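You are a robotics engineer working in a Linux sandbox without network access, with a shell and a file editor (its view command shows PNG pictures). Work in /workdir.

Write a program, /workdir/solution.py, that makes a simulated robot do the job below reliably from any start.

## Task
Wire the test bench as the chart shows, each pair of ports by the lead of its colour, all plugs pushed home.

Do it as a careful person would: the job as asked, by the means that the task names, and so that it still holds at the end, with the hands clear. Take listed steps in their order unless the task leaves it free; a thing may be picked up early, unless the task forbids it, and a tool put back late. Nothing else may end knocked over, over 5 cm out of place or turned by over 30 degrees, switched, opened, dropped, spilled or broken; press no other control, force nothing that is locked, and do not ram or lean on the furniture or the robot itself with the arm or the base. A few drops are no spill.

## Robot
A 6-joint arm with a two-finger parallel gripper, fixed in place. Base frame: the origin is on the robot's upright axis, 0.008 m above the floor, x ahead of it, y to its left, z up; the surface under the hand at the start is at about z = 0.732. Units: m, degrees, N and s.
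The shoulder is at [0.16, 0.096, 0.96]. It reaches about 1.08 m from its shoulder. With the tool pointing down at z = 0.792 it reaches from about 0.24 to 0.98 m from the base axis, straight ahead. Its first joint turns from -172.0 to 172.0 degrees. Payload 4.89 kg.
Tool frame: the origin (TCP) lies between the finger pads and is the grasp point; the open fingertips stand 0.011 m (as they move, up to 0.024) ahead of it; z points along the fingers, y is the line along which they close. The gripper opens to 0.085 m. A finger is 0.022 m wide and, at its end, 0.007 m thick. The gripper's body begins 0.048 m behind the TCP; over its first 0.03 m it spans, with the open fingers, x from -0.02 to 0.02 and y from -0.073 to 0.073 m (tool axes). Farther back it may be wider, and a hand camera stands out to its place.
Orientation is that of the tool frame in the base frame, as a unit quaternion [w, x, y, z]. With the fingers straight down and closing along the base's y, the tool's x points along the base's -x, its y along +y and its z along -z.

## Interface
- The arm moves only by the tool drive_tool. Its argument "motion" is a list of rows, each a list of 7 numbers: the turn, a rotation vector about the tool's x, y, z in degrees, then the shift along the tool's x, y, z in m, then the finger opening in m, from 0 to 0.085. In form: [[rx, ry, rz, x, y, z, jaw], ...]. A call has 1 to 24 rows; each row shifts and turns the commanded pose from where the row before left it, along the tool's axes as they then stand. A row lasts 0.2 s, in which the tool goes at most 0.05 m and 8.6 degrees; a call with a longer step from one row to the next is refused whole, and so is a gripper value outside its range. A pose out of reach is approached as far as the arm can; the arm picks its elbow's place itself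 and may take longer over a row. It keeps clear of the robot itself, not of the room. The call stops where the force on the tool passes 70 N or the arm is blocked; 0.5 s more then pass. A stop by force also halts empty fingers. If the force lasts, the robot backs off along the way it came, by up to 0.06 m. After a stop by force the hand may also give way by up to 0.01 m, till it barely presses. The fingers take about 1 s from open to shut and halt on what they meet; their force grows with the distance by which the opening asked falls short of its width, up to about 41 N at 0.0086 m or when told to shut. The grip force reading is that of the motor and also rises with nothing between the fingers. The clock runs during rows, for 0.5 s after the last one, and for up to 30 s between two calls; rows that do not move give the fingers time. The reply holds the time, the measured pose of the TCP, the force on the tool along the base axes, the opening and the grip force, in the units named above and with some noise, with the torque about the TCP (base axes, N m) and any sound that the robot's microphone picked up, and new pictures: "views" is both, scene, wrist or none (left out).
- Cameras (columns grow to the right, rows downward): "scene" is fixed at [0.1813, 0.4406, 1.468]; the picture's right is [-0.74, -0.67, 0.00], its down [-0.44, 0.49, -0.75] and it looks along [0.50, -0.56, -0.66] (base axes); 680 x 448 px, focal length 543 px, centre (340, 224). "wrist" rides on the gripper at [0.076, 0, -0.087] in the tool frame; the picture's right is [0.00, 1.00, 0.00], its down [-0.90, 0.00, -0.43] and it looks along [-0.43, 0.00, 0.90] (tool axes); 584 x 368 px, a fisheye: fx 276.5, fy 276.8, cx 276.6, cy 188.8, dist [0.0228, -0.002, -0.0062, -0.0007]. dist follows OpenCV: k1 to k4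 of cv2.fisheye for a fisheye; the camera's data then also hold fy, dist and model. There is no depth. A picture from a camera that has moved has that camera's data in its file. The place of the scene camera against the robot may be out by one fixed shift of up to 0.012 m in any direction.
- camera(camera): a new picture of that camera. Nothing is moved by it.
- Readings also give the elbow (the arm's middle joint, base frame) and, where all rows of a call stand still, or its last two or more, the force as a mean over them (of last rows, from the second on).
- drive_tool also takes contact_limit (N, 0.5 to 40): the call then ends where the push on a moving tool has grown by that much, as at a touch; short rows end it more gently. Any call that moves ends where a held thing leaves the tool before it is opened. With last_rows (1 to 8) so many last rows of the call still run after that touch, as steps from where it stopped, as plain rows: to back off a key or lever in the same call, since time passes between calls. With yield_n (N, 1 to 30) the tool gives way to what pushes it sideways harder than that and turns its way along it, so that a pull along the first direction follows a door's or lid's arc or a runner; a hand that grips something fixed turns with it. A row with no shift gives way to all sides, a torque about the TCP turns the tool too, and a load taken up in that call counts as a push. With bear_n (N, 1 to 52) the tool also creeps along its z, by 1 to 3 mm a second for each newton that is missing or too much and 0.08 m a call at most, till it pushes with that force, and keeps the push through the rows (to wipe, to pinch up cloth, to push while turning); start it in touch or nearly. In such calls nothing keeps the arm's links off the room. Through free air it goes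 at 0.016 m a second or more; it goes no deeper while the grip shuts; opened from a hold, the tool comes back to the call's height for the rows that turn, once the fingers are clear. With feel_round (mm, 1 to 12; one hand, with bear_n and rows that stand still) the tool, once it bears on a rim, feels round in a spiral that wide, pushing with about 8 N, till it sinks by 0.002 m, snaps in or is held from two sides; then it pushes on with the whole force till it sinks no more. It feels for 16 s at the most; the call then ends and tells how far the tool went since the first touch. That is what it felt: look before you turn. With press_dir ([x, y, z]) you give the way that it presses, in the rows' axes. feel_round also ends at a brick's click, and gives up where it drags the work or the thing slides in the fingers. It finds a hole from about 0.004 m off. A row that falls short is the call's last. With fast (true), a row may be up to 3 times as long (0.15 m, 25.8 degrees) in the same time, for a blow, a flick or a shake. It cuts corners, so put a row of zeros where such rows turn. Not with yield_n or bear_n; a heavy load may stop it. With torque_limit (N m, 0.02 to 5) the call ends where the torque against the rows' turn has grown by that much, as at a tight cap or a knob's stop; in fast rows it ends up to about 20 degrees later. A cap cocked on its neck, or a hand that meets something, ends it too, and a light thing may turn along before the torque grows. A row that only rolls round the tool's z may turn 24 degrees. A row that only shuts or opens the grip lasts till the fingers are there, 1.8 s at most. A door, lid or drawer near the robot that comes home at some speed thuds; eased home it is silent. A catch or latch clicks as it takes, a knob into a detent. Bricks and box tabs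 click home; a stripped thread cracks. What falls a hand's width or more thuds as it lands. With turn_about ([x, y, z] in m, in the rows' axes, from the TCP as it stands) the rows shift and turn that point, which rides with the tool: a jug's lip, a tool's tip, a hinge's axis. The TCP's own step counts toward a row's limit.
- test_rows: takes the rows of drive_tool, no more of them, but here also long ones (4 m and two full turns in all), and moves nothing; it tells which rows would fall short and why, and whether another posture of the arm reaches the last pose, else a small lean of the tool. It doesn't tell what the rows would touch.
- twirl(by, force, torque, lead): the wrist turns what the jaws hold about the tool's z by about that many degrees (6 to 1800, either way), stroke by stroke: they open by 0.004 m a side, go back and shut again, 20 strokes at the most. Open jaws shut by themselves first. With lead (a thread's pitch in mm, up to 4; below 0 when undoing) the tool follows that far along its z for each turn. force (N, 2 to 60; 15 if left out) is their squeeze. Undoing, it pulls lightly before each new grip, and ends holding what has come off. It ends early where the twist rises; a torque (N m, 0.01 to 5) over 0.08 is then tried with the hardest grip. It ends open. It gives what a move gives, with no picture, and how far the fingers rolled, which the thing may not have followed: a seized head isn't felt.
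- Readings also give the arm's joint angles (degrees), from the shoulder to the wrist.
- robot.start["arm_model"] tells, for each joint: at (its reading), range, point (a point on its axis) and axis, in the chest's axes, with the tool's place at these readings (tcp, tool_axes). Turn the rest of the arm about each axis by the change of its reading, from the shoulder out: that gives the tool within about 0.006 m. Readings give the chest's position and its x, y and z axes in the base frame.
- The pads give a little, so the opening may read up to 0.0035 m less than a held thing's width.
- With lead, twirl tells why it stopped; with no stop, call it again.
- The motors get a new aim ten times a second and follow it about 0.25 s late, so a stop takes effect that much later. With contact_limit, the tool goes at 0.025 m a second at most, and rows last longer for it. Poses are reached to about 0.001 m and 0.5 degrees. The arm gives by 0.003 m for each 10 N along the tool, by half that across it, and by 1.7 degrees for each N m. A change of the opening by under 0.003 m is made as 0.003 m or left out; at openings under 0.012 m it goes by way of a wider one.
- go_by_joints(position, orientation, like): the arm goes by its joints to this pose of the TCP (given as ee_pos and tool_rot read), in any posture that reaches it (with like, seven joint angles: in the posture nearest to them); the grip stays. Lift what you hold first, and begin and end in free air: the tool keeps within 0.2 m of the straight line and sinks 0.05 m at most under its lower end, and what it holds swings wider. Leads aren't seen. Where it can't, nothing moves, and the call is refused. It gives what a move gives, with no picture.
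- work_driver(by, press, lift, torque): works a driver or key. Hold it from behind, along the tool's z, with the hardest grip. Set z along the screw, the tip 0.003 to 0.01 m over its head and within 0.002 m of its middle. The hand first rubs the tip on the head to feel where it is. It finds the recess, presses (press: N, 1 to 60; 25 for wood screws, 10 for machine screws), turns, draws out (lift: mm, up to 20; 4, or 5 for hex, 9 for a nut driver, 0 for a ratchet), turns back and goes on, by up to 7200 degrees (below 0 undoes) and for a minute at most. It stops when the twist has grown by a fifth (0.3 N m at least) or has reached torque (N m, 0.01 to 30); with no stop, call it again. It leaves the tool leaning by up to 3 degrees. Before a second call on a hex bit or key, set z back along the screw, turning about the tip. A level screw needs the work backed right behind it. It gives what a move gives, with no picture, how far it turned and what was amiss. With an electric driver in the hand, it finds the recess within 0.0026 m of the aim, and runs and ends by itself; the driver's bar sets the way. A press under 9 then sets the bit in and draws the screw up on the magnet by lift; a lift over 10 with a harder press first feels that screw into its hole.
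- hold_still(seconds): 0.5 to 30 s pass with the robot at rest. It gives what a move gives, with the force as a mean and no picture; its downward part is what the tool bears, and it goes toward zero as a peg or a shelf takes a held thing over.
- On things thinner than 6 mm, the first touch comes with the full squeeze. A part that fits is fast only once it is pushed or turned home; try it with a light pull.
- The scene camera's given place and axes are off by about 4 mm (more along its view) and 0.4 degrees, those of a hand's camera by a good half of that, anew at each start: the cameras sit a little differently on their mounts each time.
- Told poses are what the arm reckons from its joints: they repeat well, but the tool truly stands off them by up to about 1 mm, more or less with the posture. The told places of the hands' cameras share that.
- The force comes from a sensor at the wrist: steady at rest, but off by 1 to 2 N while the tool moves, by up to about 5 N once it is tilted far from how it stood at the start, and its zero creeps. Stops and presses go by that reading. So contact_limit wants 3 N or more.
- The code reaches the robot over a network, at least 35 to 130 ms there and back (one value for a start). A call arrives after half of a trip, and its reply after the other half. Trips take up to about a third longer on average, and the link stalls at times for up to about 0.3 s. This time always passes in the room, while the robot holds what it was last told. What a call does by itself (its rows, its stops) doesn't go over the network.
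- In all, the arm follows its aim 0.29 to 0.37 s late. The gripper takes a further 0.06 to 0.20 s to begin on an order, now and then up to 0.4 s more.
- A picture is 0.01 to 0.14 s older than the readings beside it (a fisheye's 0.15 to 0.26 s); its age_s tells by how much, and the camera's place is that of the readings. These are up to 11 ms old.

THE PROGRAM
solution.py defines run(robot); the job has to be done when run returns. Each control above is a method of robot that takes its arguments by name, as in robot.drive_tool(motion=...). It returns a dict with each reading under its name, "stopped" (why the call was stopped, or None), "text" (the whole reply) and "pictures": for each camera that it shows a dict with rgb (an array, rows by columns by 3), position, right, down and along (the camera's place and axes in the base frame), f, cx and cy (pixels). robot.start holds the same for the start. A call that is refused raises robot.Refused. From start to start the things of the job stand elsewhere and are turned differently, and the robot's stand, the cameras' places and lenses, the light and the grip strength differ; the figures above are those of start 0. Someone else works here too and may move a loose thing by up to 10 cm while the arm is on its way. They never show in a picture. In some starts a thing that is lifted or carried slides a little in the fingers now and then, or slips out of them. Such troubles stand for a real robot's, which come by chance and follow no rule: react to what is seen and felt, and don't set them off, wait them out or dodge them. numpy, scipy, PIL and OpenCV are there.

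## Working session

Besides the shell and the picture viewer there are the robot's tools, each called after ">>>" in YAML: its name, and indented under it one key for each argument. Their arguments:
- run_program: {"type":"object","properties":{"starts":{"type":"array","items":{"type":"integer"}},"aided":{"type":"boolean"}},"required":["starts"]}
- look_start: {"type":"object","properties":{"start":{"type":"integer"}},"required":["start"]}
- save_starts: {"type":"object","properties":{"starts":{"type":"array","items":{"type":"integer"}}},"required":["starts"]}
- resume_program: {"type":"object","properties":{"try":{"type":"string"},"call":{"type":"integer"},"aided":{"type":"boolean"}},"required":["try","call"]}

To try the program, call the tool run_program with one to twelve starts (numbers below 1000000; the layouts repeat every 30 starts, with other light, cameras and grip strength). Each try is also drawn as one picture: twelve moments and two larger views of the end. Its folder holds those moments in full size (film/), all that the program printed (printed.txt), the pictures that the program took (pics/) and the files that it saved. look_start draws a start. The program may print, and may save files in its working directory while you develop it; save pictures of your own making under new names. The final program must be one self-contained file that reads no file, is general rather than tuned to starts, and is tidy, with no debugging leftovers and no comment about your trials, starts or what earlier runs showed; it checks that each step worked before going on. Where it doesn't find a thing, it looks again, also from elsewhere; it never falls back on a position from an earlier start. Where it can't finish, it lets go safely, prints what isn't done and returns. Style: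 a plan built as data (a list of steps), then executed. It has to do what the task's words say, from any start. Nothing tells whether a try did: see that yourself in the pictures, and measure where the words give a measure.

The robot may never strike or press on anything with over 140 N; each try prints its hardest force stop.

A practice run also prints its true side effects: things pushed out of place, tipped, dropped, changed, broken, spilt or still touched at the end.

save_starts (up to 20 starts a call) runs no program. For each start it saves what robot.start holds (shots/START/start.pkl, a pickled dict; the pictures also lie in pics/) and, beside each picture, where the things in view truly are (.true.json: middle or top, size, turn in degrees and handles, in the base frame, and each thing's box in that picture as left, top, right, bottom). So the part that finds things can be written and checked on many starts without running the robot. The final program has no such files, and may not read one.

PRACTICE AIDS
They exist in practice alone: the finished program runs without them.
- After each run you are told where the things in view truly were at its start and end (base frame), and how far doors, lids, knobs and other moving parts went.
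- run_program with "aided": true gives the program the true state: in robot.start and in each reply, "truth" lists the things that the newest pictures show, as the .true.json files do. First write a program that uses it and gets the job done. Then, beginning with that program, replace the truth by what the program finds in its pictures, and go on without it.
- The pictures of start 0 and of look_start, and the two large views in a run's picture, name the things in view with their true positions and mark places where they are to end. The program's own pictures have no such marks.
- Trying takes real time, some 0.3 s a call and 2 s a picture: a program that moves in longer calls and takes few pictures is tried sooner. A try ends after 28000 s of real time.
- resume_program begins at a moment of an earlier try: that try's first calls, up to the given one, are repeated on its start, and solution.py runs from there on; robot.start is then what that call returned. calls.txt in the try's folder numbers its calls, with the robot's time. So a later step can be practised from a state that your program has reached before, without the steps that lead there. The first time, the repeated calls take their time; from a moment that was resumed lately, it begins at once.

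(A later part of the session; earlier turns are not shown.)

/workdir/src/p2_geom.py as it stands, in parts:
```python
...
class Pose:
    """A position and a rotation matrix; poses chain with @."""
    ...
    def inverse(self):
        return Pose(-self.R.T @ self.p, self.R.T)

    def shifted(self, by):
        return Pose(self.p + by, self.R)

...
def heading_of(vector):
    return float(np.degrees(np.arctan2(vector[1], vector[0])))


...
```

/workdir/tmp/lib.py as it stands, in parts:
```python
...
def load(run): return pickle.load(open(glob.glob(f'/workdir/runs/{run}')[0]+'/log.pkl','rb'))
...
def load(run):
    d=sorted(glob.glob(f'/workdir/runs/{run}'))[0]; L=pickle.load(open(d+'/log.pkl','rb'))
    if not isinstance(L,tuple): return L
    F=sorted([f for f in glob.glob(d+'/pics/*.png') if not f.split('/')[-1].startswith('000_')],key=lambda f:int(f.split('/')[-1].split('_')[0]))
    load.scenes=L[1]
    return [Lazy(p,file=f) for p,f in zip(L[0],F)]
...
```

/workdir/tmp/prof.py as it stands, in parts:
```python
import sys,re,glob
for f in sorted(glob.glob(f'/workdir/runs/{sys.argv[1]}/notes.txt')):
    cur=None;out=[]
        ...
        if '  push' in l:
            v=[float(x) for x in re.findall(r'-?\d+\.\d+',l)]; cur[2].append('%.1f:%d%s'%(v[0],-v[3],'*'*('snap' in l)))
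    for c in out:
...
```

```bash
cd /workdir && cat src/p4_leads.py
```

```text
# ---------------------------------------------------------------- seeing the leads

COLOURS = [colour for colour, _, _ in CHART]
# Hue, its spread, and the saturation at the lead's outline.
HUES = {"red": (0, 20, 0.34), "yellow": (49, 16, 0.41), "green": (132, 30, 0.21), "blue": (220, 20, 0.35)}
SEEN_HIGHER = {"black": -0.0012, "white": 0.001}  # by their shadow and their shading
CELL = 0.002
Plug = namedtuple("Plug", "colour kind pose on_edge score")


def blurred(image, sigma):
    return cv2.GaussianBlur(image.astype(np.float32), (0, 0), sigma)


def ramp(value, zero, one):
    return np.clip((value - zero) / (one - zero), 0.0, 1.0)


class LeadView:
    """A wrist view of the table that tells for each pixel how much it looks like each lead."""

    def __init__(self, view, jaw=0.0):
        self.view = view
        rays = view.rays()
        table_x = view.pose.p[0] + rays[..., 0] * view.pose.p[2] / np.maximum(-rays[..., 2], 0.05)
        self.valid = clear_of_hand(view.pixels(), jaw) & (table_x < -0.001) & (rays[..., 2] < -0.35)
        rgb = blurred(view.rgb, 0.6)
        samples = rgb[self.valid][::7]
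        table = np.median(samples[samples.sum(1) >= np.median(samples.sum(1))], 0)
        hue, saturation, value = cv2.split(cv2.cvtColor(rgb / table, cv2.COLOR_RGB2HSV))
        grey = self.valid & (saturation < 0.2)

        def shade(image):
            """How the bare table darkens toward the devices."""
            strips = np.where(grey & (abs(rays[..., 1]) < 0.6), np.minimum(-table_x / 0.003, 12).astype(int) + 1, 0)[:, ::3]
            present = np.unique(strips)[1:]
            return np.interp(-table_x / 0.003, present - 0.5, ndimage.median(image[:, ::3], strips, present))

        value = value / np.clip(shade(value), 0.4, 1.0)
        self.maps = {colour: ramp(saturation / edge, 0.4, 1.6) * (abs(wrapped(hue - middle)) < spread) * (value > 0.2)
                     for colour, (middle, spread, edge) in HUES.items()}
        self.maps["black"] = ramp(value, 0.64, 0.38) * ramp(saturation, 0.40, 0.26)
        plain = ndimage.binary_erosion(grey & (value > 0.55), np.ones((3, 3)))
        light = 0.37 * np.log((rgb + 8) / (290 - rgb)).mean(-1)
        self.maps["white"] = self._whiteness(rgb, light - shade(light), plain)
        self.taken = np.max(list(self.maps.values()), 0)

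    @staticmethod
    def _whiteness(rgb, light, plain):
        """The white lead is a little brighter and warmer than the table, and has sharp edges."""
        def local(image, sigma):
            return blurred(image * plain, sigma) / (blurred(plain, sigma) + 1e-4)

        warmth = np.log((rgb[..., :2].mean(-1) + 8) / (rgb[..., 2] + 8))
        warmer = np.clip(local(warmth, 1.0) - local(warmth, 14), -0.02, 0.03) * (rgb.max(-1) < 240)
        ridge = light - local(light, 4)
        white = plain * ramp(0.5 * ridge + 0.6 * (light - local(light, 18)) + 1.2 * warmer, 0.025, 0.11)
        edges = blurred(ridge * plain, 0.8) > 0.06
        return white * ndimage.binary_dilation(ndimage.binary_dilation(edges & (white > 0.9), iterations=20, mask=white > 0.5))


def carve(lead_views):
    """The cells of space that the views agree are taken, with their likeness to each lead."""
    middles = [lead_view.view.pose.p for lead_view in lead_views]
    low, high = np.min(middles, 0) - 0.16, np.max(middles, 0) + 0.16
    cells = grid(np.arange(-CELL, low[0], -CELL), np.arange(max(low[1], -0.61), min(high[1], 0.205), CELL), np.arange(CELL, 0.052, CELL)).reshape(-1, 3)
    seen, empty = np.zeros((2, len(cells)), np.int8)

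    def lookup(lead_view, points):
        near = np.flatnonzero(abs(points[:, 1] - lead_view.view.pose.p[1]) < 0.24)
        height, width = lead_view.valid.shape
        column, row = np.clip(np.rint(lead_view.view.project(points[near])), 0, [width - 1, height - 1]).astype(int).T
        valid = lead_view.valid[row, column]
        return near[valid], (row[valid], column[valid])

    for lead_view in lead_views:
        index, pixels = lookup(lead_view, cells)
        seen[index] += 1
        empty[index] += lead_view.taken[pixels] < 0.4
        cells, seen, empty = (a[empty < 2] for a in (cells, seen, empty))
    keep = (seen >= 2) & (empty <= (seen >= 5))
    cells, seen = cells[keep], seen[keep]
    likeness = np.zeros((len(cells), len(COLOURS)))
    for lead_view in lead_views:
        index, pixels = lookup(lead_view, cells)
        likeness[index] += np.column_stack([lead_view.maps[colour][pixels] for colour in COLOURS])
    likeness /= seen[:, None]
    keep = (likeness.max(1) > 0.42) & (likeness.max(1) > 0.6 * likeness.sum(1))
    return cells[keep], likeness[keep]


def ring(x, radius):
    angles = np.linspace(0, 2 * np.pi, 16, endpoint=False)
    return np.column_stack([np.full(16, x), radius * np.cos(angles), radius * np.sin(angles)])


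def cross_section(kind, on_edge):
    """Width and height of a plug as it lies."""
    shape = SHAPES[kind]
    return (shape.height, shape.width) if on_edge else (shape.width, shape.height)


def plug_parts(kind, on_edge=False):
    """The corners of a plug's convex parts: body, strain relief, pin, and where the cord may run."""
    shape, (width, height) = SHAPES[kind], cross_section(kind, on_edge)
    if shape.round:
        body = np.vstack([ring(0, width / 2), ring(-shape.length, width / 2)])
    else:
        body = grid([0, -shape.length], [-width / 2, width / 2], [0.0007 - height / 2, height / 2 - 0.0007]).reshape(-1, 3)
    relief = np.vstack([ring(-shape.length, 0.0032), ring(-shape.length - 0.01, 0.0024)])
    pin = np.vstack([ring(x, shape.pin_width / 2 + 0.001) for x in (0, shape.pin + 0.001)])
    cord = np.vstack([ring(-shape.length - 0.009, 0.004), ring(-shape.length - 0.02, 0.008)])
    return body, relief, pin, cord


def outline_distances(view, pose, parts, pixels):
    """For each convex part, how many pixels each of the pixels lies outside its outline."""
    origin, *ends = view.project(pose.outer(np.vstack([np.zeros(3), 0.001 * np.eye(3)]) - 0.012 * AHEAD))
    edges = np.array([np.arctan2(*(end - origin)[::-1]) for end in ends])
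    angles = np.r_[edges[0] + np.arange(12) * np.pi / 6, edges[1:] + np.pi / 2, edges[1:] - np.pi / 2]
    normals = np.column_stack([np.cos(angles), np.sin(angles)])
    along = normals @ pixels.T
    return [(along - (normals @ view.project(pose.outer(part)).T).max(1)[:, None]).max(0) for part in parts]


def outside_plug(plug, points):
    """How far points lie outside the plug, its pin and its strain relief."""
    shape, (width, height) = SHAPES[plug.kind], cross_section(plug.kind, plug.on_edge)
    x, y, z = plug.pose.inner(points).T
    half = np.where(x > 0.002, shape.pin_width / 2, np.where(x > -shape.length - 0.003, width / 2, 0.0035))
    return np.max([x - shape.pin, -x - shape.length - 0.01, abs(y) - half, abs(z) - height / 2], 0)


class Outline:
    """Compares a plug's outline with what the nearest views show within a margin of it."""

    def __init__(self, lead_views, plug, margin=0.003):
        parts, self.windows, self.thinning = plug_parts(plug.kind, plug.on_edge), [], 0.0
        self.solid = parts[:2]
        if plug.colour == "white" and not in_port(plug):  # its rim and shaded lower part don't stand out from the table
            parts[0][:, 2], self.thinning = np.maximum(parts[0][:, 2], 0.001), 0.7
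        for lead_view in sorted(lead_views, key=lambda v: np.linalg.norm(v.view.pose.p - plug.pose.p)):
            view = lead_view.view
            corners = view.project(plug.pose.outer(np.vstack(self.solid)))
            reach = margin * view.focal[0] / np.linalg.norm(view.pose.p - plug.pose.p)
            low = np.maximum(corners.min(0) - reach, 0).astype(int)
            high = np.maximum(corners.max(0) + reach + 2, 0).astype(int)
            pixels = np.argwhere(lead_view.valid[low[1]:high[1], low[0]:high[0]].T) + low
            body, relief, pin, cord = outline_distances(view, plug.pose, parts, pixels)
            area = cv2.contourArea(cv2.convexHull(corners[:len(parts[0])].astype(np.float32)))
            shown, needed = (relief < 0, 15) if in_port(plug) else (body < 0, 0.6 * area + 20)
            if shown.sum() < needed:
                continue
            keep = (np.minimum(body, relief) < reach) & (cord > 0)
            if plug.colour not in HUES:  # the metal may look black or white
                keep &= (pin > 0) | (body < -1)
            at = tuple(pixels[keep].T[::-1])
            own = lead_view.maps[plug.colour][at]
            self.windows.append((view, pixels[keep], own, ramp(lead_view.taken[at] - own, 0.6, 0.2)))
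            if len(self.windows) == 4:
                break

    def _compare(self, pose):
        """For each pixel: how much the plug would fill it, its colour does, and no other lead does."""
        distances = [np.minimum(*outline_distances(view, pose, self.solid, pixels)) for view, pixels, _, _ in self.windows]
        own, bare = (np.concatenate([window[i] for window in self.windows]) for i in (2, 3))
        return ramp(np.concatenate(distances) + self.thinning, 1.1, -1.1), own, bare

    def misfit(self, pose):
        model, own, bare = self._compare(pose)
        return (model - own) * bare

    def score(self, pose):
        """Up to 1 for a perfect fit."""
        if not self.windows:
            return 0.0
        model, own, bare = self._compare(pose)
        misfit = ramp(abs(model - own), 0.15, 0.85) * bare + 0.3 * model * (1 - bare)
        return float(1 - misfit.sum() / (model.sum() + 1))


def in_port(plug):
    return plug.pose.p[0] > -SHAPES[plug.kind].pin - 0.001 and abs(plug.pose.p[2] - PORT_HEIGHT) < 0.004


def middle_of(plug):
    return plug.pose.outer(-SHAPES[plug.kind].length / 2 * AHEAD)


def pitch_of(pose):
    return -float(np.degrees(np.arcsin(pose.R[2, 0])))


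def fit_plug(lead_views, guess):
    """The plug near the guess whose outline fits the views best."""
    half, resting = SHAPES[guess.kind].length / 2 * AHEAD, cross_section(guess.kind, guess.on_edge)[1] / 2

    def pose_of(x):
        return Pose(x[:3] / 1000, turned(x[3], x[4])) @ Pose(half)

    def residuals(x):
        return np.r_[outline.misfit(pose_of(x)), 0.8 * (x[2] - 1000 * resting) / np.hypot(1, (x[2] - 1000 * resting) / 3), 0.35 * x[4]]

    x = np.r_[1000 * guess.pose.outer(-half), heading_of(guess.pose.R[:, 0]), pitch_of(guess.pose)]
    for margin, rounds in ((0.004, 5), (0.003, 3)):
        outline = Outline(lead_views, guess._replace(pose=pose_of(x)), margin)
        if not outline.windows:
            return guess._replace(score=0.0)
        for _ in range(rounds):
            now = residuals(x)
            slopes = np.array([(residuals(x + nudge) - now) / 0.05 for nudge in 0.05 * np.eye(5)])
            x -= np.clip(np.linalg.solve(slopes @ slopes.T + 0.05 * np.eye(5), slopes @ now), -4, 4)
    return guess._replace(pose=pose_of(x), score=outline.score(pose_of(x)))


def plug_in_port(lead_views, colour, port):
    """The plug that fits the views best of those that stick in the port, wholly or in part."""
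    def sticking(gap, skew):
        plug = Plug(colour, kind, Pose(port_place(port) - gap * AHEAD, turned(skew)), False, 0.0)
        return plug._replace(score=Outline(lead_views, plug).score(plug.pose) - 0.004 * abs(skew))

    kind = PORTS[port].kind
    plugs = [sticking(gap, 0) for gap in np.arange(0.0, SHAPES[kind].pin, 0.0015)]
    plugs += [sticking(0.0015, skew) for skew in (-15, -10, -5, 5, 10, 15)]
    return max(plugs, key=lambda plug: plug.score)


def plug_guesses(cells, likeness, count):
    """Middle and heading of the places where the cells of one lead look most like a plug."""
    if len(cells) < 20:
        return []
    corner = cells[:, :2].min(0) - 0.03
    index = np.rint((cells[:, :2] - corner) / CELL).astype(int)
    plan = np.zeros(index.max(0) + 16, np.float32)
    np.maximum.at(plan, tuple(index.T), ramp(likeness, 0.3, 0.7))
    headings, scores = np.arange(0, 360, 10), []
    for heading in headings:
        x, y, _ = np.moveaxis(grid(span(0.03, CELL), span(0.03, CELL), 0.0) @ turned(heading), -1, 0)
        body, cord = (abs(x) < 0.011) & (abs(y) < 0.005), (abs(x + 0.02) < 0.006) & (abs(y) < 0.0015)
        bare = (abs(x + 0.02) < 0.004) & (abs(abs(y) - 0.007) < 0.002) | (abs(x) < 0.011) & (abs(abs(y) - 0.012) < 0.002)
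        beyond = (abs(x - 0.023) < 0.006) & (abs(y) < 0.003)
        kernel = body / body.sum() + 0.4 * cord / cord.sum() - 0.7 * bare / bare.sum() - 0.3 * beyond / beyond.sum()
        scores.append(cv2.filter2D(plan, -1, kernel))
    best, turn = np.max(scores, 0), np.argmax(scores, 0)
    guesses = []
    while len(guesses) < count and best.max() > 0.72:
        i, j = np.unravel_index(best.argmax(), best.shape)
        middle = corner + CELL * np.array([i, j])
        heights = cells[np.linalg.norm(cells[:, :2] - middle, axis=1) < 0.014, 2]
        guesses.append((np.array([*middle, np.percentile(heights, 30)]), headings[turn[i, j]]))
        cv2.ellipse(best, (int(j), int(i)), (4, 10), -float(headings[turn[i, j]]), 0, 360, 0, -1)
    return guesses


def find_plugs(lead_views, cells, likeness, colour, kinds):
    """At most one plug for each of the kinds, among the cells of one lead."""
    fits = []
    for middle, heading in plug_guesses(cells, likeness, len(kinds) + 2):
        for turn, on_edge in ((0, False), (180, False), (0, True)):
            tries = [fit_plug(lead_views, Plug(colour, kind, Pose(middle, turned(heading + turn)) @ Pose(SHAPES[kind].length / 2 * AHEAD), on_edge, 0.0))
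                     for kind in set(kinds) if not (on_edge and SHAPES[kind].round)]
            fits += tries
            if any(plug.score > 0.88 for plug in tries):
                break
    plugs, wanted, used = [], list(kinds), []
    for plug in sorted(fits, key=lambda plug: -plug.score):
        apart = all(outside_plug(other, middle_of(plug)) > 0.002 for other in used)
        if apart and plug.score > (0.62 if colour == "white" else 0.72):
            used.append(plug)
            if plug.kind in wanted:
                wanted.remove(plug.kind)
                plugs.append(plug)
    return plugs
```

```bash
cd /workdir && cat > tmp/summ.py <<'E'
import sys,re,glob
# summ.py 'NNN_*' [all]: one line per attempt that wasn't a clean first-poke success
for f in sorted(glob.glob(f'/workdir/runs/{sys.argv[1]}/notes.txt'),key=lambda f:int(f.split('start')[1].split('/')[0])):
    out=[];sc='';end=''
    def new(*t):
        global cur
        cur=dict(t=[sc,*t],ok=0,n=0,bad=0,F=0,press=0); out.append(cur)
    for l in open(f):
        w=l.split()
        if len(w)<3: continue
        k=w[2]; v=[float(x) for x in re.findall(r'-?\d+\.\d+',l)]
        if k=='scene': sc='s'+w[3]+' '+w[1]
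        elif k=='STEP': new(w[3][:3]+'/'+w[4][0]+w[-7][-1]); cur['t']+=['HID']*(w[-6]=='0.00')
        elif k=='press': new('press',*w[3:]); cur['press']=1; cur['bad']='None' in l
        elif k=='PRESS': pass
        elif k=='seen': cur['t'].append('E'*('EDGE' in l)+'%.2f(%d,%d,%d) h%s p%d'%(v[0],v[1],v[2],v[3],w[w.index('hd')+1],v[4])+(' e(%.0f,%.0f,%.0f,%.0f)'%(v[5],v[7],v[8],abs(v[4])+v[9]) if len(v)>6 and max(abs(v[5]),abs(v[6]),abs(v[7]),abs(v[8])/2,abs(abs(v[4])+v[9])/2)>1.5 else ''))
        elif k=='grip': cur['t'].append('g%.1f/t%d/b%d'%(v[0],v[1],-v[2]))
        elif k=='FREE': cur['t'].append('FREE%.1f/w%d/x%d'%(v[0],v[1],v[2]))
        elif k=='free': cur['t'].append('to(%d,%d)'%(v[3],v[4])+' STOP'*('stop' in l))
        elif k=='down' and 'False' in l: cur['t'].append('DOWN%.0f'%v[2]); cur['bad']=1
        elif k=='width': cur['t'].append('w%.1f'%v[0])
        elif k=='poke': cur['t'].append('%+.0f:%.1f'%(v[0],v[1])); cur['n']+=1; cur['ok']|='snap' in l
        elif k=='push':
            if not cur['ok']: cur['F']=max(cur['F'],-v[3])
            cur['ok']|='snap' in l; cur['x']=v[0]
        elif k=='CARRY': cur['t'].append('CARRY '+('left' if 'left' in l else 'stop' if 'stop' in l else '')+' w%.1f (%d,%d,%d)'%(v[-7],v[-3],v[-2],v[-1]))
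        elif k.isupper() and k!='END' and out: cur['t'].append(' '.join(w[2:8])); cur['bad']=1
        elif k=='END': end=' '.join(w[3:])
    print('==',f.split('/')[-2],sum(not c['press'] for c in out),'rounds',sum(c['ok'] for c in out),'ok',sum(c['press'] for c in out),'pressed',end,'maxF',[int(c['F']) for c in out if c['ok'] and c['F']>19])
    for c in out:
        if len(sys.argv)>2 or (not c['ok'] and not c['press']) or c['n']>1 or c['bad'] or (c['press'] and c['ok']): print(' ',' '.join(c['t']),('x%.1f F%d'%(c['x'],c['F']) if 'x' in c else ''),'OK'*c['ok'])
E
python3 tmp/summ.py '010_*' | cut -c1-260
```

```text
== 010_start1 16 rounds 24 ok 12 pressed real 2064 s sim 1627.30 maxF [19, 20, 20]
  s1 p37 bla/S- WAY yellow 0.98(-46,-11,5) h-6 p0 FREE0.0/w11/x-13 w10.8 to(-132,32)  
  s4 p81 red/S+ WAY yellow 0.96(-77,-55,5) h-4 p0 FREE0.1/w11/x-13 w10.8 to(-114,-142)  
  s8 p140 blu/H1 WAY green 0.96(-128,-214,5) h42 p0 FREE0.0/w17/x-12 w17.2 to(-132,-184)  
  s11 p184 whi/H3 WAY green 0.94(-90,-257,3) h29 p2 FREE0.3/w13/x-5 w12.8 to(-65,-165)  
  s16 p258 press TESTER 12 V 0.15 0.00 0.00 w10.8 x2.4 F4 OK
  s16 p258 press SUPPLY 12 V 0.23 0.00 0.00 w10.8 x2.4 F4 OK
  s16 p258 press SUPPLY - 0.23 0.00 0.00 w10.8 x2.4 F4 OK
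  s16 p258 press SUPPLY + 0.23 0.00 0.00 w10.8 x2.4 F2 OK
  s16 p258 press BOOT BOX + 0.15 0.00 0.00 w10.8 x2.4 F4 OK
  s16 p258 press BOOT BOX - 0.07 0.00 0.00 w10.8 x2.3 F2 OK
  s16 p258 press HUB 1 0.07 0.00 0.00 w16.8 x2.4 F4 OK
  s16 p258 press HUB 3 0.45 0.00 0.00 w16.8 x2.4 F0 OK
  s16 p258 press HUB 4 0.45 0.00 0.00 w17.2 x2.3 F4 OK
  s16 p258 press PHONE A 0.07 -1.50 0.00 w13.2 x1.0 F4 OK
  s16 p258 press PHONE B 0.07 0.00 0.00 w12.8 x2.4 F3 OK
  s16 p258 press PHONE C 0.07 0.00 0.00 w13.2 x2.3 F4 OK
== 010_start2 4 rounds 1 ok 0 pressed  maxF []
  s1 p37 bla/S- WAY yellow 0.99(-20,-10,5) h-10 p0 FREE0.2/w11/x-19 w10.9 to(-66,56)  
  s2 p58 bla/S- 0.91(-27,-81,4) h-1 p0 FREE0.7/w4/x-50 w3.2 to(-127,-93)  
  s3 p79 bla/S- 0.83(-15,-69,5) h8 p0 FREE0.8/w4/x-58 w3.2 to(-128,-101)  
== 010_start4 26 rounds 11 ok 0 pressed real 2598 s sim 1859.40 maxF [20, 21]
  s1 p37 bla/S- WAY yellow 0.99(-54,-16,5) h3 p0 FREE0.0/w11/x-13 w10.8 to(-60,-64)  
  s4 p81 yel/TV WAY red 0.98(-148,131,5) h46 p0 FREE0.0/w11/x-13 w10.8 to(-138,152)  
  s7 p125 red/S+ 0.93(-98,112,5) h55 p4 e(-0,-1,-24,0) FREE1.2/w11/x0 w10.8 to(-87,144)  
  s10 p169 whi/H3 WAY green 0.95(-52,-274,3) h30 p0 FREE0.0/w13/x-11 w12.9 to(-90,-172)  
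  s15 p243 blu/PB 0.85(-2,-367,4) h-40 p0 FREE0.9/w4/x-61 w2.3 to(-98,-295)  
  s16 p257 blu/PB 0.84(-38,-312,5) h-27 p9 FREE1.5/w4/x-98 w2.8 to(-153,-302)  
  s17 p271 blu/PB 0.87(-52,-289,3) h1 p15 FREE7.7/w13/x-17 w13.1 to(-60,-328) SNAG stopped in row 12: the  
  s18 p286 blu/PB 0.92(-51,-298,5) h-11 p18 FREE10.1/w13/x-6 w12.9 to(-61,-328) SNAG stopped in row 19: the  
  s19 p301 blu/PB 0.91(-42,-304,5) h-12 p18 FREE8.0/w13/x-31 w13.1 to(-72,-333) SNAG stopped in row 18: the  
  s20 p316 blu/PB 0.89(-36,-296,4) h-2 p18 FREE7.8/w4/x-58 w2.8 to(-177,-260) STUCK  
  s21 p331 blu/PB 0.90(-31,-297,4) h-1 p14 FREE1.4/w4/x-85 w0.0  
  s22 p346 blu/PB 0.90(-31,-297,4) h-1 p14 FREE10.7/w13/x-31 w13.1 to(-74,-333) SNAG stopped in row 19: the  
  s23 p361 blu/PB 0.88(-34,-294,5) h-1 p14 FREE1.7/w4/x-80 w0.0  
  s24 p376 blu/PB 0.88(-32,-293,5) h0 p13 FREE10.0/w4/x-49 w3.2 to(-171,-261) STUCK  
  s25 p391 blu/PB 0.88(-30,-294,5) h-2 p10 FREE10.1/w4/x-48 w3.2 to(-177,-260) STUCK  
== 010_start6 18 rounds 24 ok 12 pressed real 2204 s sim 1862.20 maxF [20, 21]
  s1 p37 whi/H3 WAY green 0.95(-52,-268,4) h-11 p0 FREE0.7/w4/x-46 w3.3 to(-208,-231)  
  s2 p51 whi/H3 0.85(-71,-290,5) h28 p0 g0.1/t10/b3 w16.8 +0:0.2 +2:1.7 x-0.5 F17 OK
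  s4 p82 red/S+ WAY yellow 0.99(-21,-25,6) h31 p0 FREE0.3/w11/x-19 w10.9 to(-90,-167)  
  s6 p111 yel/TV WAY black 0.82(-128,-126,5) h3 p0 FREE1.2/w4/x-90 w3.3 to(-377,-103)  
  s10 p191 bla/B- 0.86(-180,-182,4) h-38 p1 g0.8/t16/b7 DOWN4  
  s12 p221 gre/PC WAY blue 0.95(-50,-512,5) h-25 p0 FREE0.0/w17/x-12 w16.8 to(-60,-460)  
  s16 p280 blu/PB 0.87(-70,-515,4) h-70 p0 FREE0.8/w4/x-53 w3.3 to(-99,-402)  
  s18 p309 press TESTER 12 V 0.15 0.00 0.00 w10.9 x2.5 F4 OK
  s18 p309 press SUPPLY 12 V 0.23 0.00 0.00 w10.9 x2.3 F4 OK
  s18 p309 press SUPPLY - 0.23 0.00 0.00 w10.9 x2.5 F2 OK
  s18 p309 press SUPPLY + 0.23 0.00 0.00 w10.9 x2.5 F4 OK
  s18 p309 press BOOT BOX + 0.15 0.00 0.00 w10.9 x2.5 F0 OK
  s18 p309 press BOOT BOX - 0.07 0.00 0.00 w10.9 x2.2 F4 OK
  s18 p309 press HUB 1 0.07 0.00 0.00 w16.8 x2.4 F3 OK
  s18 p309 press HUB 3 0.36 -1.50 0.00 w17.2 x1.0 F0 OK
  s18 p309 press HUB 4 0.38 0.00 0.00 w16.8 x2.3 F3 OK
  s18 p309 press PHONE A 0.07 -1.50 -5.00 w13.2 x1.1 F4 OK
  s18 p309 press PHONE B 0.07 0.00 0.00 w13.2 x2.4 F3 OK
  s18 p309 press PHONE C 0.07 0.00 0.00 w12.9 x2.4 F4 OK
== 010_start8 2 rounds 0 ok 0 pressed  maxF []
  s0 p22 red/S+ WAY yellow 0.99(-43,-60,5) h-23 p0 FREE0.9/w4/x-65 w3.1 to(-306,-48)  
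  s1 p36 red/S+ 0.99(-61,42,5) h18 p0 g0.2/t26/b3  
== 010_start14 22 rounds 25 ok 12 pressed real 2456 s sim 2049.10 maxF [19, 21, 20, 20]
  s0 p22 yel/TV WAY red 0.99(-74,108,6) h-26 p0 e(-1,-0,-0,0) FREE0.0/w11/x-13 w10.9 to(-132,152)  
  s2 p51 yel/SV 0.93(-56,-127,6) h-33 p2 e(0,-1,0,0) FREE1.0/w4/x-57 w3.2 to(-107,-50)  
  s8 p140 whi/H3 WAY green 0.95(-108,-253,4) h33 p-1 FREE0.0/w13/x-11 w12.8 to(-108,-178)  
  s9 p161 gre/H4 HID FREE0.7/w4/x-47 w2.0 to(-216,-250)  
  s11 p188 whi/PA WAY blue 0.93(-32,-394,5) h-7 p0 FREE0.0/w13/x-11 w12.8 to(-78,-418)  
  s12 p202 whi/PA WAY blue 0.95(-37,-348,5) h0 p-2 FREE0.0/w17/x-12 w16.8 to(-84,-316)  
  s13 p216 whi/PA 0.87(-137,-380,6) h-57 p0 e(-0,1,-2,0) g0.1/t10/b3 w12.8 +0:0.6 +2:1.3 UNSEATED white PHONE A 0.41 -4.50 x-0.5 F20 OK
  s14 p239 whi/PA HID FREE0.7/w4/x-45 w2.7 to(-106,-361) SNAG stopped in row 7: the  
  s15 p259 whi/PA HID FREE0.9/w4/x-59 w2.7 to(-120,-358) HEARD pop SNAG stopped in row 12: the  
  s19 p317 gre/PC 0.92(-139,-211,4) h32 p-1 FREE0.6/w13/x-31 w12.8 to(-193,-169)  
  s22 p360 press TESTER 12 V 0.26 0.00 0.00 w10.9 x2.4 F3 OK
  s22 p360 press SUPPLY 12 V 0.42 0.00 0.00 w10.9 x2.4 F3 OK
  s22 p360 press SUPPLY - 0.34 0.00 0.00 w10.9 x2.4 F2 OK
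  s22 p360 press SUPPLY + 0.23 0.00 0.00 w10.9 x2.4 F3 OK
  s22 p360 press BOOT BOX + 0.15 0.00 0.00 w10.9 x2.1 F3 OK
  s22 p360 press BOOT BOX - 0.07 0.00 0.00 w10.9 x2.3 F2 OK
  s22 p360 press HUB 1 0.07 0.00 0.00 w17.2 x2.3 F0 OK
  s22 p360 press HUB 3 0.47 -1.50 0.00 w17.2 x1.0 F3 OK
  s22 p360 press HUB 4 0.43 -1.50 0.00 w16.8 x0.8 F3 OK
  s22 p360 press PHONE A 0.07 -1.50 0.00 w13.3 x0.9 F3 OK
  s22 p360 press PHONE B 0.07 0.00 0.00 w12.8 x2.4 F3 OK
  s22 p360 press PHONE C 0.07 0.00 0.00 w12.8 x2.5 F2 OK
== 010_start15 17 rounds 5 ok 0 pressed  maxF [21, 21, 37]
  s2 p52 red/S+ WAY yellow 0.97(-65,-34,5) h20 p0 FREE0.5/w11/x0 w10.8 to(-101,-140)  
  s4 p81 red/B+ WAY yellow 0.98(-69,-76,5) h12 p0 FREE0.0/w11/x-13 w10.8 to(-114,8)  
  s5 p95 red/B+ WAY yellow 0.96(-86,-126,5) h-26 p2 FREE2.4/w4/x-174 w2.9 to(-270,-65)  
  s6 p109 red/B+ WAY yellow 0.94(-97,-108,4) h-27 p0 FREE1.6/w4/x-117 w2.4 to(-276,-102)  
  s8 p138 yel/TV 0.97(-110,6,8) h78 p17 e(0,1,-31,-4) FREE0.1/w11/x-6 w10.8 to(-99,37)  
  s10 p166 yel/SV 0.93(-33,-62,5) h-11 p0 FREE1.0/w11/x-19 w10.8 to(-138,-105) STOPPED stopped in row 6: the STOPPED stopped in row 4: the  
  s11 p182 yel/SV 0.95(-98,-95,5) h9 p12 e(0,0,-16,-2) FREE0.3/w11/x0 w2.9  
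  s12 p197 yel/SV 0.98(-93,-65,5) h33 p6 e(2,0,-6,-1) g0.2/t19/b3 DOWN2  
  s13 p212 yel/SV 0.99(-91,-62,5) h35 p6 e(0,0,-6,-0) FREE0.3/w11/x-13 w10.8 to(-232,2)  
  s14 p226 yel/SV 0.96(-206,-11,4) h30 p0 g1.6/t26/b3 DOWN2  
  s15 p241 yel/SV 0.97(-207,-10,4) h33 p1 e(1,-1,4,0) FREE2.3/w11/x-6 w10.8 to(-222,21)  
  s16 p255 yel/SV 0.98(-218,7,5) h43 p0 g0.3/t26/b3 w10.8 +0:3.4 x2.5 F47 
== 010_start20 26 rounds 18 ok 0 pressed real 2266 s sim 1759.20 maxF [20, 22, 20, 21]
  s5 p97 blu/H1 0.91(-157,-417,5) h30 p0 FREE0.7/w4/x-48 w2.9 to(-246,-473)  
  s6 p111 blu/H1 0.94(-138,-377,5) h63 p1 g0.4/t10/b3 DOWN2  
  s7 p126 blu/H1 0.95(-138,-377,5) h62 p0 FREE0.6/w17/x-26 DOWN3  
  s8 p141 blu/H1 0.94(-138,-377,5) h62 p0 FREE0.6/w17/x-6 w16.7 to(-205,-452)  
  s9 p155 yel/TV WAY red 0.98(-63,115,5) h8 p2 FREE0.0/w11/x-13 w10.8 to(-65,-40)  
  s13 p214 yel/SV 0.95(-25,1,5) h-40 p0 FREE0.9/w4/x-56 w2.9 to(-99,66)  
  s15 p243 blu/H1 0.94(-201,-426,6) h70 p-3 FREE1.3/w4/x-89 DOWN10 UNSEATED yellow SUPPLY 12 V 0.00 UNSEATED yellow TESTER 12 V 0.00 UNSEATED black SUPPLY - 0.00 0.00 UNSEATED black BOOT BOX - 0.00 UNSEATED red SUPPLY + 0.00 0.00 UNSEATED red BOOT BOX + 0.00 U
  s16 p266 blu/PB g0.1/t10/b3 w13.1 HEARD pop +0:-0.2 x-2.4 F11 OK
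  s17 p279 yel/TV g0.1/t18/b3 w10.8 HEARD pop +0:3.9 x0.4 F8 OK
  s18 p292 yel/SV g0.4/t26/b3 w10.8 HEARD pop +0:0.4 +2:0.7 x-1.1 F20 OK
  s19 p306 bla/S- g0.2/t26/b3 w10.8 HEARD pop +0:4.6 x0.4 F21 OK
  s20 p319 bla/B- g0.1/t10/b3 w10.8 HEARD pop +0:4.6 x0.1 F12 OK
  s21 p332 red/S+ g0.2/t26/b3 w10.8 HEARD pop +0:5.8 x-0.0 F9 OK
  s22 p345 red/B+ g0.1/t18/b3 w10.8 HEARD pop +0:4.2 x0.2 F12 OK
  s23 p358 gre/H4 g0.1/t10/b3 w17.3 HEARD pop +0:3.0 x0.2 F13 OK
  s24 p371 gre/PC g0.1/t10/b7 w13.1 HEARD pop +0:1.8 x-0.3 F12 OK
  s25 p384 blu/H1 0.93(-204,-420,5) h75 p-2 FREE1.1/w4/x-77 DOWN11  
== 010_start22 19 rounds 11 ok 0 pressed real 2118 s sim 1520.10 maxF [22]
  s3 p67 whi/H3 0.79(-52,-316,5) h16 p0 FREE2.8/w17/x0 w16.6 to(-78,-266)  
  s5 p96 blu/H1 0.94(-23,-433,4) h0 p-1 g0.2/t10/b3 w16.6 +0:0.4 +2:3.4 x-0.3 F12 OK
  s6 p112 blu/PB 0.81(0,-503,3) h-50 p1 FREE0.9/w4/x-52 w2.9 to(-86,-415)  
  s9 p156 bla/S- WAY yellow 0.99(-46,-19,5) h16 p0 FREE0.1/w11/x-20 w10.9 to(-139,103)  
  s10 p170 bla/S- WAY yellow 0.83(-9,-104,6) h16 p2 e(0,1,-1,-4) FREE2.0/w4/x-142 w3.2 to(-184,-115)  
  s11 p184 bla/S- WAY yellow 0.98(-51,-162,5) h-27 p17 e(1,0,5,-1) FREE0.0/w11/x-13 w10.9 to(-102,-76)  
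  s13 p213 yel/TV WAY red 0.99(-73,95,5) h33 p0 FREE0.0/w11/x-13 w10.9 to(-84,158)  
  s15 p242 red/B+ WAY yellow 0.99(-86,-79,5) h-14 p0 FREE0.0/w11/x-13 w10.9 to(-132,14)  
  s18 p286 yel/SV 0.92(-90,-42,5) h-13 p0 FREE1.7/w4/x-126 w2.6 to(-265,40) HEARD pop  
== 010_start24 26 rounds 13 ok 0 pressed real 2000 s sim 1651.70 maxF [26]
  s1 p37 bla/S- WAY yellow 0.99(-72,6,5) h-12 p0 FREE0.0/w11/x-13 w10.9 to(-150,26)  
  s2 p51 bla/S- WAY yellow 0.98(-116,-33,5) h-5 p0 FREE0.0/w11/x-13 w10.9 to(-252,-64)  
  s7 p125 yel/SV 0.97(-229,-97,5) h-90 p0 FREE0.2/w11/x0 w10.9 to(-216,-15)  
  s8 p139 yel/SV 0.99(-221,-20,5) h-83 p0 FREE0.2/w11/x0 w10.9 to(-222,26)  
  s9 p153 yel/SV 0.99(-226,17,6) h-84 p0 FREE0.4/w11/x0 w10.9 to(-216,-9)  
  s11 p182 whi/H3 WAY green 0.95(-44,-263,4) h-4 p-1 FREE0.0/w13/x-11 w13.2 to(-60,-310)  
  s13 p211 whi/PA 0.69(-24,-437,5) h171 p-1 e(8,1,1,1) FREE0.2/w13/x0 GONE UNSEATED yellow SUPPLY 12 V 0.00 UNSEATED yellow TESTER 12 V 0.00 UNSEATED black SUPPLY - 0.00 0.00 UNSEATED red SUPPLY + 0.00 0.00  
  s14 p232 blu/PB STOPPED stopped in row 12: the 0.88(-120,-494,6) h-27 p-6 g0.1/t10/b3 w12.9 +0:0.5 +2:-0.3 x-1.2 F14 OK
  s15 p249 bla/S- g0.3/t26/b3 w10.9 HEARD pop +0:6.2 x0.4 F8 OK
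  s16 p262 red/S+ g0.3/t26/b3 w10.9 HEARD pop +0:10.1 x0.1 F7 OK
  s17 p275 blu/H1 WAY green 0.96(-40,-211,5) h0 p-2 FREE0.0/w17/x-12 w16.8 to(-90,-166)  
  s18 p289 blu/H1 WAY white 0.81(-23,-436,4) h165 p-3 e(8,0,2,3) FREE17.5/w13/x6 DOWN28  
  s19 p303 blu/H1 WAY white 0.63(-23,-436,4) h164 p-3 e(8,0,1,4) FREE28.7/w13/x6 GONE UNSEATED black SUPPLY - 0.00 0.00 UNSEATED black BOOT BOX - 0.00 UNSEATED red SUPPLY + 0.00 0.00 UNSEATED red BOOT BOX + 0.00  
  s20 p324 blu/H1 HID FREE0.7/w4/x-41 DOWN24 STOPPED stopped in row 2: the  
  s22 p352 whi/PA 0.78(-23,-433,5) h155 p-2 e(9,1,0,3) FREE18.1/w13/x6 DOWN7 UNSEATED blue PHONE B 0.77 -4.50  
  s23 p366 blu/PB g0.1/t10/b3 w13.2 HEARD pop +0:2.5 x1.3 F26 OK
  s24 p379 whi/PA 0.77(-22,-433,5) h156 p-3 e(8,0,1,4) FREE16.3/w13/x6 DOWN24  
  s25 p393 yel/TV g0.1/t18/b3 w10.9 HEARD pop +0:3.8 x0.2 F8 OK
```

```bash
cd /workdir/tmp && cat sc.py lib.py show.py off.py; python3 sc.py 010_start4:12,13,14,15,16,17
```

```text
from lib import *
# sc.py run:i,j,k ... [cols=N]  top views of the logged scenes
RGB=[(230,200,0),(0,0,0),(220,30,30),(255,255,255),(30,80,230),(20,160,50),(150,90,40)]
def top(S,label,sc=700):
    im=np.full((int(.34*sc),int(.86*sc),3),130,np.uint8); cells=S['cells'].astype(float)
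    def px(P): P=np.atleast_2d(P); return np.rint(np.c_[(.23-P[:,1])*sc,(.006-P[:,0])*sc]).astype(int)
    o=np.argsort(cells[:,2])
    for q,c,z in zip(px(cells[o]),S['colours'][o],cells[o,2]): im[max(q[1]-1,0):q[1]+1,max(q[0]-1,0):q[0]+1]=RGB[c]
    for c,k,p,R,e,score in S['plugs']:
        s=SHAPES[k]; w=cross_section(k,e)[0]/2+.002
        cv2.polylines(im,[px(Pose(p,R).outer([[0,w,0],[s.pin,0,0],[0,-w,0],[-s.length,-w,0],[-s.length,w,0]]))],True,(0,255,255) if score>.8 else (255,0,255),1)
    cv2.putText(im,label,(3,len(im)-5),0,.45,(0,255,255)); im[-1]=im[:,-1]=0
    return im
if __name__=='__main__':
    ims=[];cols=2
    for a in sys.argv[1:]:
        if a.startswith('cols='): cols=int(a[5:]); continue
        r,idx=a.split(':'); load(r)
        ims+=[top(load.scenes[int(i)],f'{r} s{i} p{load.scenes[int(i)]["pic"]}') for i in idx.split(',')]
    save(ims,cols)
import pickle,glob,sys,time
src=''.join(open(f).read() for f in sorted(glob.glob('/workdir/src/p?_*.py')))
open('/workdir/tmp/_all.py','w').write(src)
exec(compile(src,'/workdir/tmp/_all.py','exec'))
np.set_printoptions(suppress=True,linewidth=200)
def load(run): return pickle.load(open(glob.glob(f'/workdir/runs/{run}')[0]+'/log.pkl','rb'))
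def save(ims,cols,name='a',scale=1):
    ims=[np.clip(i,0,255).astype(np.uint8) for i in ims]; ims=[np.dstack([i]*3) if i.ndim==2 else i[:,:,::-1] for i in ims]
    while len(ims)%cols: ims.append(ims[0]*0)
    out=np.vstack([np.hstack(ims[i:i+cols]) for i in range(0,len(ims),cols)])
    if scale!=1: out=cv2.resize(out,None,fx=scale,fy=scale,interpolation=cv2.INTER_AREA if scale<1 else cv2.INTER_CUBIC)
    cv2.imwrite(f'/workdir/tmp/{name}.png',out)
class Lazy(dict):
    def __missing__(s,k):
        assert k=='rgb'; im=cv2.imread(s['file'])[:,:,::-1]; assert int(im.astype(np.int64).sum())==s['sum']; return im
def load(run):
    d=sorted(glob.glob(f'/workdir/runs/{run}'))[0]; L=pickle.load(open(d+'/log.pkl','rb'))
    if not isinstance(L,tuple): return L
    F=sorted([f for f in glob.glob(d+'/pics/*.png') if not f.split('/')[-1].startswith('000_')],key=lambda f:int(f.split('/')[-1].split('_')[0]))
    load.scenes=L[1]
    return [Lazy(p,file=f) for p,f in zip(L[0],F)]
def note(*a): print(*[np.round(x,2) if isinstance(x,(float,np.ndarray)) else x for x in a])
from lib import *
# usage: show.py run idx,idx scale cols [crop x0,y0,x1,y1]
L=load(sys.argv[1]); idx=[int(i) for i in sys.argv[2].split(',')]; sc=float(sys.argv[3]); ims=[]
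for i in idx:
    im=L[i]['rgb']
    if len(sys.argv)>5:
        x0,y0,x1,y1=map(int,sys.argv[5].split(',')); im=im[y0:y1,x0:x1]
    im=cv2.resize(im,None,fx=sc,fy=sc,interpolation=cv2.INTER_CUBIC if sc>1 else cv2.INTER_AREA); cv2.putText(im,f"{i} {L[i]['tag']}",(5,15),0,.5,(255,0,0),1); ims.append(im)
save(ims,int(sys.argv[4]))
from lib import *
PLAN=[Step(c,p) for c,*ps in CHART for p in ps]
def lv(p): return LeadView(View(p).placed(Pose(*p['frame']),Pose(*p['mount'])),p['jaw'])
def get(run,i):
    L=load(run); S=load.scenes[i]; P=L[S['pic']-S['n']+1:S['pic']+1]
    arm=Arm.__new__(Arm); arm.frame=Pose(*P[0]['frame']); arm.misses=[]; done=[Step(*s) for s in S['seated']]
    return arm,read_scene([lv(p) for p in P],PLAN,done),done,L
if __name__=='__main__':
  for a in sys.argv[1:]:
    r,idx=a.split(':')
    for i in map(int,idx.split(',')):
        t=time.time(); arm,sc,done,L=get(r,i); t1=time.time(); c=choose(arm,sc,[s for s in PLAN if s not in done],Counter())
        print(r,i,len(sc.plugs),len(done),'%.1f %.1f s'%(t1-t,time.time()-t1))
        for col,kind in set((s.colour,PORTS[s.port].kind) for s in PLAN if s not in done)-set((p.colour,p.kind) for p in sc.plugs):
            h=hidden_plug(sc,col,kind); print('  hidden',col,h and (h.pose.p.round(3),heading_of(h.pose.R[:,0]),moving_grip(arm,sc,h).cost))
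```

View /workdir/tmp/a.png

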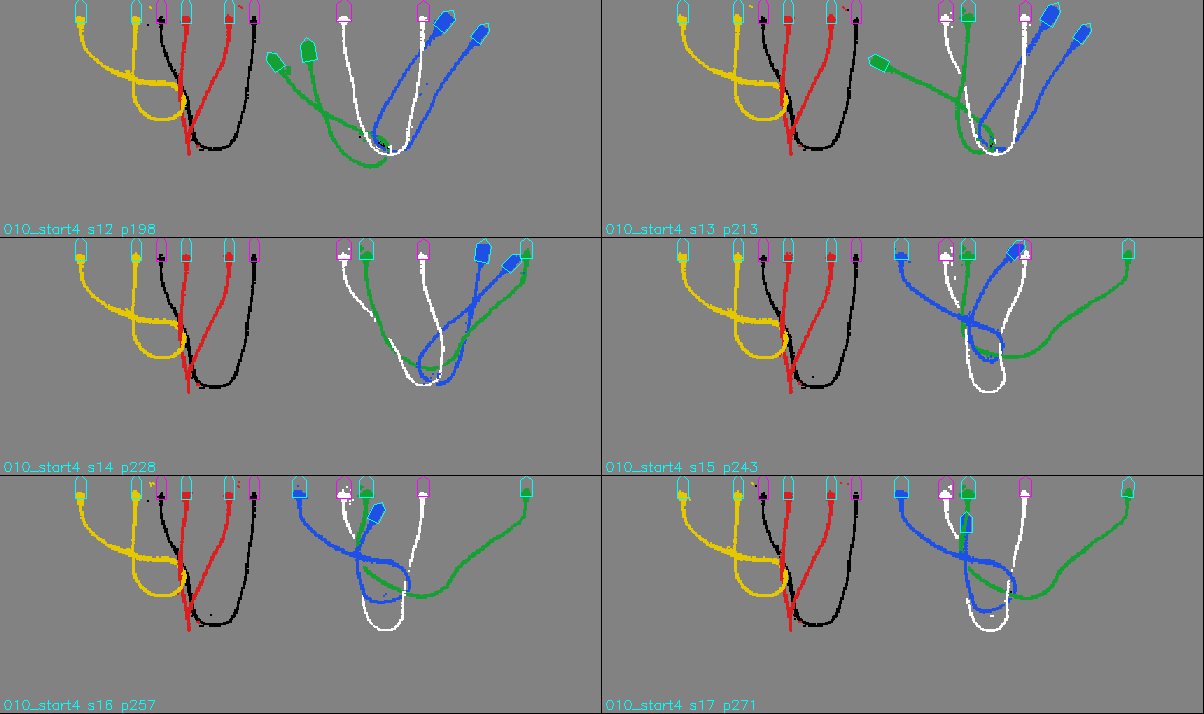

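```bash
cd /workdir && grep -h "down False" runs/010_*/notes.txt; for s in 15 24 20; do echo == $s; grep -B2 -A1 STOPPED runs/010_start$s/notes.txt | cut -c1-330; done; grep -A3 "down False" runs/010_start20/notes.txt | sed -n 9,14p | cut -c1-200; python3 -c "
import pickle;d=pickle.load(open('shots/0/start.pkl','rb'))
m=d['arm_model'];print([(j['at'],j['range']) for j in m['joints']] if 'joints' in m else m); print(list(d))"
```

```text
c450 p200 down False [6.3 -20.1 2.5] [2.3 -0.1 2.8]
c496 p229 down False [-0.6 -1.0 2.5] [1.2 1.6 4.2]
c278 p114 down False [-0.3 -0.1 2.4] [-0.8 -0.7 0.7]
c298 p129 down False [-0.3 0.1 3.2] [-0.6 -0.7 0.7]
c572 p246 down False [16.7 79.8 10.4] [0.2 -1.0 -0.3]
c973 p387 down False [-4.8 92.2 10.7] [0.9 -1.1 0.1]
c650 p291 down False [-7.3 1.6 27.9] [-0.3 1.5 0.5]
c686 p325 down False [263.3 57.7 24.0] [-3.5 -1.3 4.2]
c747 p354 down False [-5.4 2.4 7.2] [-4.3 2.5 0.2]
c804 p381 down False [-6.9 4.3 24.2] [0.2 1.6 1.3]
c448 p194 down False [0.2 0.8 4.0] [0.3 0.6 1.7]
== 15
c403 p169 width 10.80
c403 p169 free [-33.2 -62.1 5.5] [-138.9 -105.6 27.4]
c411 p169 STOPPED stopped in row 6: the force on the tool passed its limit at 78 N (the readings are from after the stop); the commanded pose is now the measured one
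c412 p171 STOPPED stopped in row 4: the force on the tool passed its limit at 87 N (the readings are from after the stop); the commanded pose is now the measured one
c421 p182 scene 11 views 11 t 873
== 24
c493 p232 choices blu/PB:5.4(0) blu/H1:6.0(0) gre/PC:8.8(1) gre/H4:11.1(1)
c493 p232 STEP blue PHONE B 0.91 try 1 plugs 3 9
c494 p232 STOPPED stopped in row 12: the force on the tool passed its limit at 87 N (the readings are from after the stop); the commanded pose is now the measured one
c495 p235 seen blue USB-C  0.88 [-120.2 -494.8 6.7] hd -27 pitch -6.40 err 
--
c684 p324 FREE 0.71 4.00 [-41.1 1.4 4.2]
c686 p325 down False [263.3 57.7 24.0] [-3.5 -1.3 4.2]
c687 p326 STOPPED stopped in row 2: the held thing left the tool; the commanded pose is now the measured one
c700 p337 scene 21 views 11 t 1385
== 20
c585 p258 UNSEATED green HUB 4 0.00 0.00
c585 p258 UNSEATED green PHONE C 0.00 0.00
c586 p258 STOPPED stopped in row 9: the force on the tool passed its limit at 93 N (the readings are from after the stop); the commanded pose is now the measured one
c592 p266 scene 16 views 18 t 1148
c311 p141 STEP blue HUB 1 0.94 try 4 plugs 7 7
--
c572 p246 down False [16.7 79.8 10.4] [0.2 -1.0 -0.3]
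c585 p258 UNSEATED yellow SUPPLY 12 V 0.00 0.00
c585 p258 UNSEATED yellow TESTER 12 V 0.00 0.00
c585 p258 UNSEATED black SUPPLY - 0.00 0.00
{'at': [-46.12, 1.41, 0.0, 87.69, 89.18, 90.19, -46.13], 'range': [[-170.0, 170.0], [-95.0, 112.0], [0.0, 0.0], [2.0, 164.0], [-66.0, 273.0], [-170.0, 170.0], [-175.0, 175.0]], 'point': [[0.06, 0.0, 0.0], [0.1595, 0.0956, 0.0], [0.1595, 0.0956, 0.0], [0.0723, -0.0027, 0.4249], [0.3439, -0.2852, 0.4311], [0.4355, -0.1972, 0.4311], [0.5047, -0.2696, 0.3312]], 'axis': [[0.0, 0.0, 1.0], [0.7208, 0.6931, 0.0], [0.0, 0.0, 0.0], [0.7208, 0.6931, 0.0], [-0.7208, -0.6931, 0.0], [-0.6931, 0.7208, -0.0016], [-0.0014, -0.0035, -1.0]], 'slides': [False, False, False, False, False, False, False], 'tcp': [0.5045, -0.2701, 0.1892], 'tool_axes': [[-1.0, -0.0002, 0.0014], [-0.0002, 1.0, -0.0035], [-0.0014, -0.0035, -1.0]]}
['stopped', 'text', 't', 'ee_pos', 'tool_rot', 'force', 'torque', 'grip_width', 'gripper_force', 'joint angles', 'elbow', 'chest position', 'chest axes', 'pictures', 'arm_model']
```

```bash
cd /workdir/tmp && cat > ik.py <<'E'
from lib import *
M=pickle.load(open('/workdir/shots/0/start.pkl','rb'))['arm_model']
J=[0,1,3,4,5,6]
def fk(q):
    T=Pose()
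    for j,a in zip(J,q):
        R=Rotation.from_rotvec(np.array(M['axis'][j])*(a-M['at'][j]),degrees=True).as_matrix(); p=np.array(M['point'][j])
        T=T@Pose(p-R@p,R)
    return (T@Pose(M['tcp'],np.array(M['tool_axes']).T)).shifted([0,0,.96])
def ik(T,q0):
    f=lambda q:np.r_[(fk(q).p-T.p)*1000,Rotation.from_matrix(fk(q).R.T@T.R).as_rotvec(degrees=True)*3]
    r=least_squares(f,q0); return r.x,np.abs(r.fun).max()
def P(p):
    w,x,y,z=p['tool_rot']; return Pose(p['ee_pos'],Rotation.from_quat([x,y,z,w]).as_matrix())
if __name__=='__main__':
  for run,idx in (('010_start20',range(243,250)),('010_start15',range(167,173)),('010_start15',range(198,202)),('010_start24',range(211,217))):
    L=load(run) if run!='010_start15' else None
    if L is None: continue
    for i in idx:
        T=P(L[i]); q0=[heading_of(T.p)-15,1,88,89,90,0]; q,e=ik(T,q0); B=Pose(*L[i]['frame']).inverse()@T
        print(run,i,L[i]['tag'],(B.p*1000).round(),'hd %.0f tilt %.0f'%(heading_of(-B.R[:,0]),np.degrees(np.arccos(-B.R[2,2]))),q.round(),round(e,2))
E
python3 ik.py; cat ../runs/010_start15/pics/*168*.json | head -c 600; ls ../runs/010_start15/pics | sed -n 335,345p
```

```text
010_start20 243 survey [ -60. -582.  148.] hd 0 tilt 0 [-49.  48.  59. 107.  90. -41.] 0.0
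010_start20 244 side [-231. -440.   84.] hd 1 tilt 12 [-53.  24. 116. 148.  81. -45.] 0.0
010_start20 245 side [-193. -461.   83.] hd 121 tilt 12 [ -50.   35.   91.  114.   86. -163.] 0.0
010_start20 246 hover [-193. -464.   83.] hd 134 tilt 12 [ -50.   35.   91.  114.   88. -175.] 0.0
010_start20 247 nogrip [-201. -437.   35.] hd 134 tilt 12 [ -48.   37.   96.  121.   87. -174.] 0.0
010_start20 248 survey [-201. -437.   35.] hd 135 tilt 12 [ -48.   37.   96.  121.   88. -175.] 0.0
010_start20 249 survey [-199. -455.   32.] hd 135 tilt 12 [ -49.   38.   94.  121.   88. -176.] 0.0
010_start24 211 survey [-59. 191. 152.] hd 0 tilt 0 [  3.  35.  83. 118.  90.   7.] 0.0
010_start24 212 side [ -10. -463.   84.] hd 100 tilt 12 [ -47.   64.   37.   92.   83. -143.] 0.0
010_start24 213 side [  -7. -451.   84.] hd 135 tilt 12 [ -44.   66.   32.   86.   89. -175.] 0.0
010_start24 214 hover [  -7. -449.   84.] hd 135 tilt 12 [ -44.   66.   32.   86.   89. -175.] 0.0
010_start24 215 survey [  49. -409.  114.] hd 140 tilt 12 [ -40.   80.   -0.   68.   88. -175.] 0.14
010_start24 216 survey [  48. -412.  113.] hd 140 tilt 12 [ -40.   80.   -0.   69.   88. -175.] 0.01
451_wrist.json
451_wrist.png
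452_wrist.json
452_wrist.png
453_wrist.json
453_wrist.png
454_wrist.json
454_wrist.png
455_wrist.json
455_wrist.png
469_wrist.jsoncat: '../runs/010_start15/pics/*168*.json': No such file or directory
```

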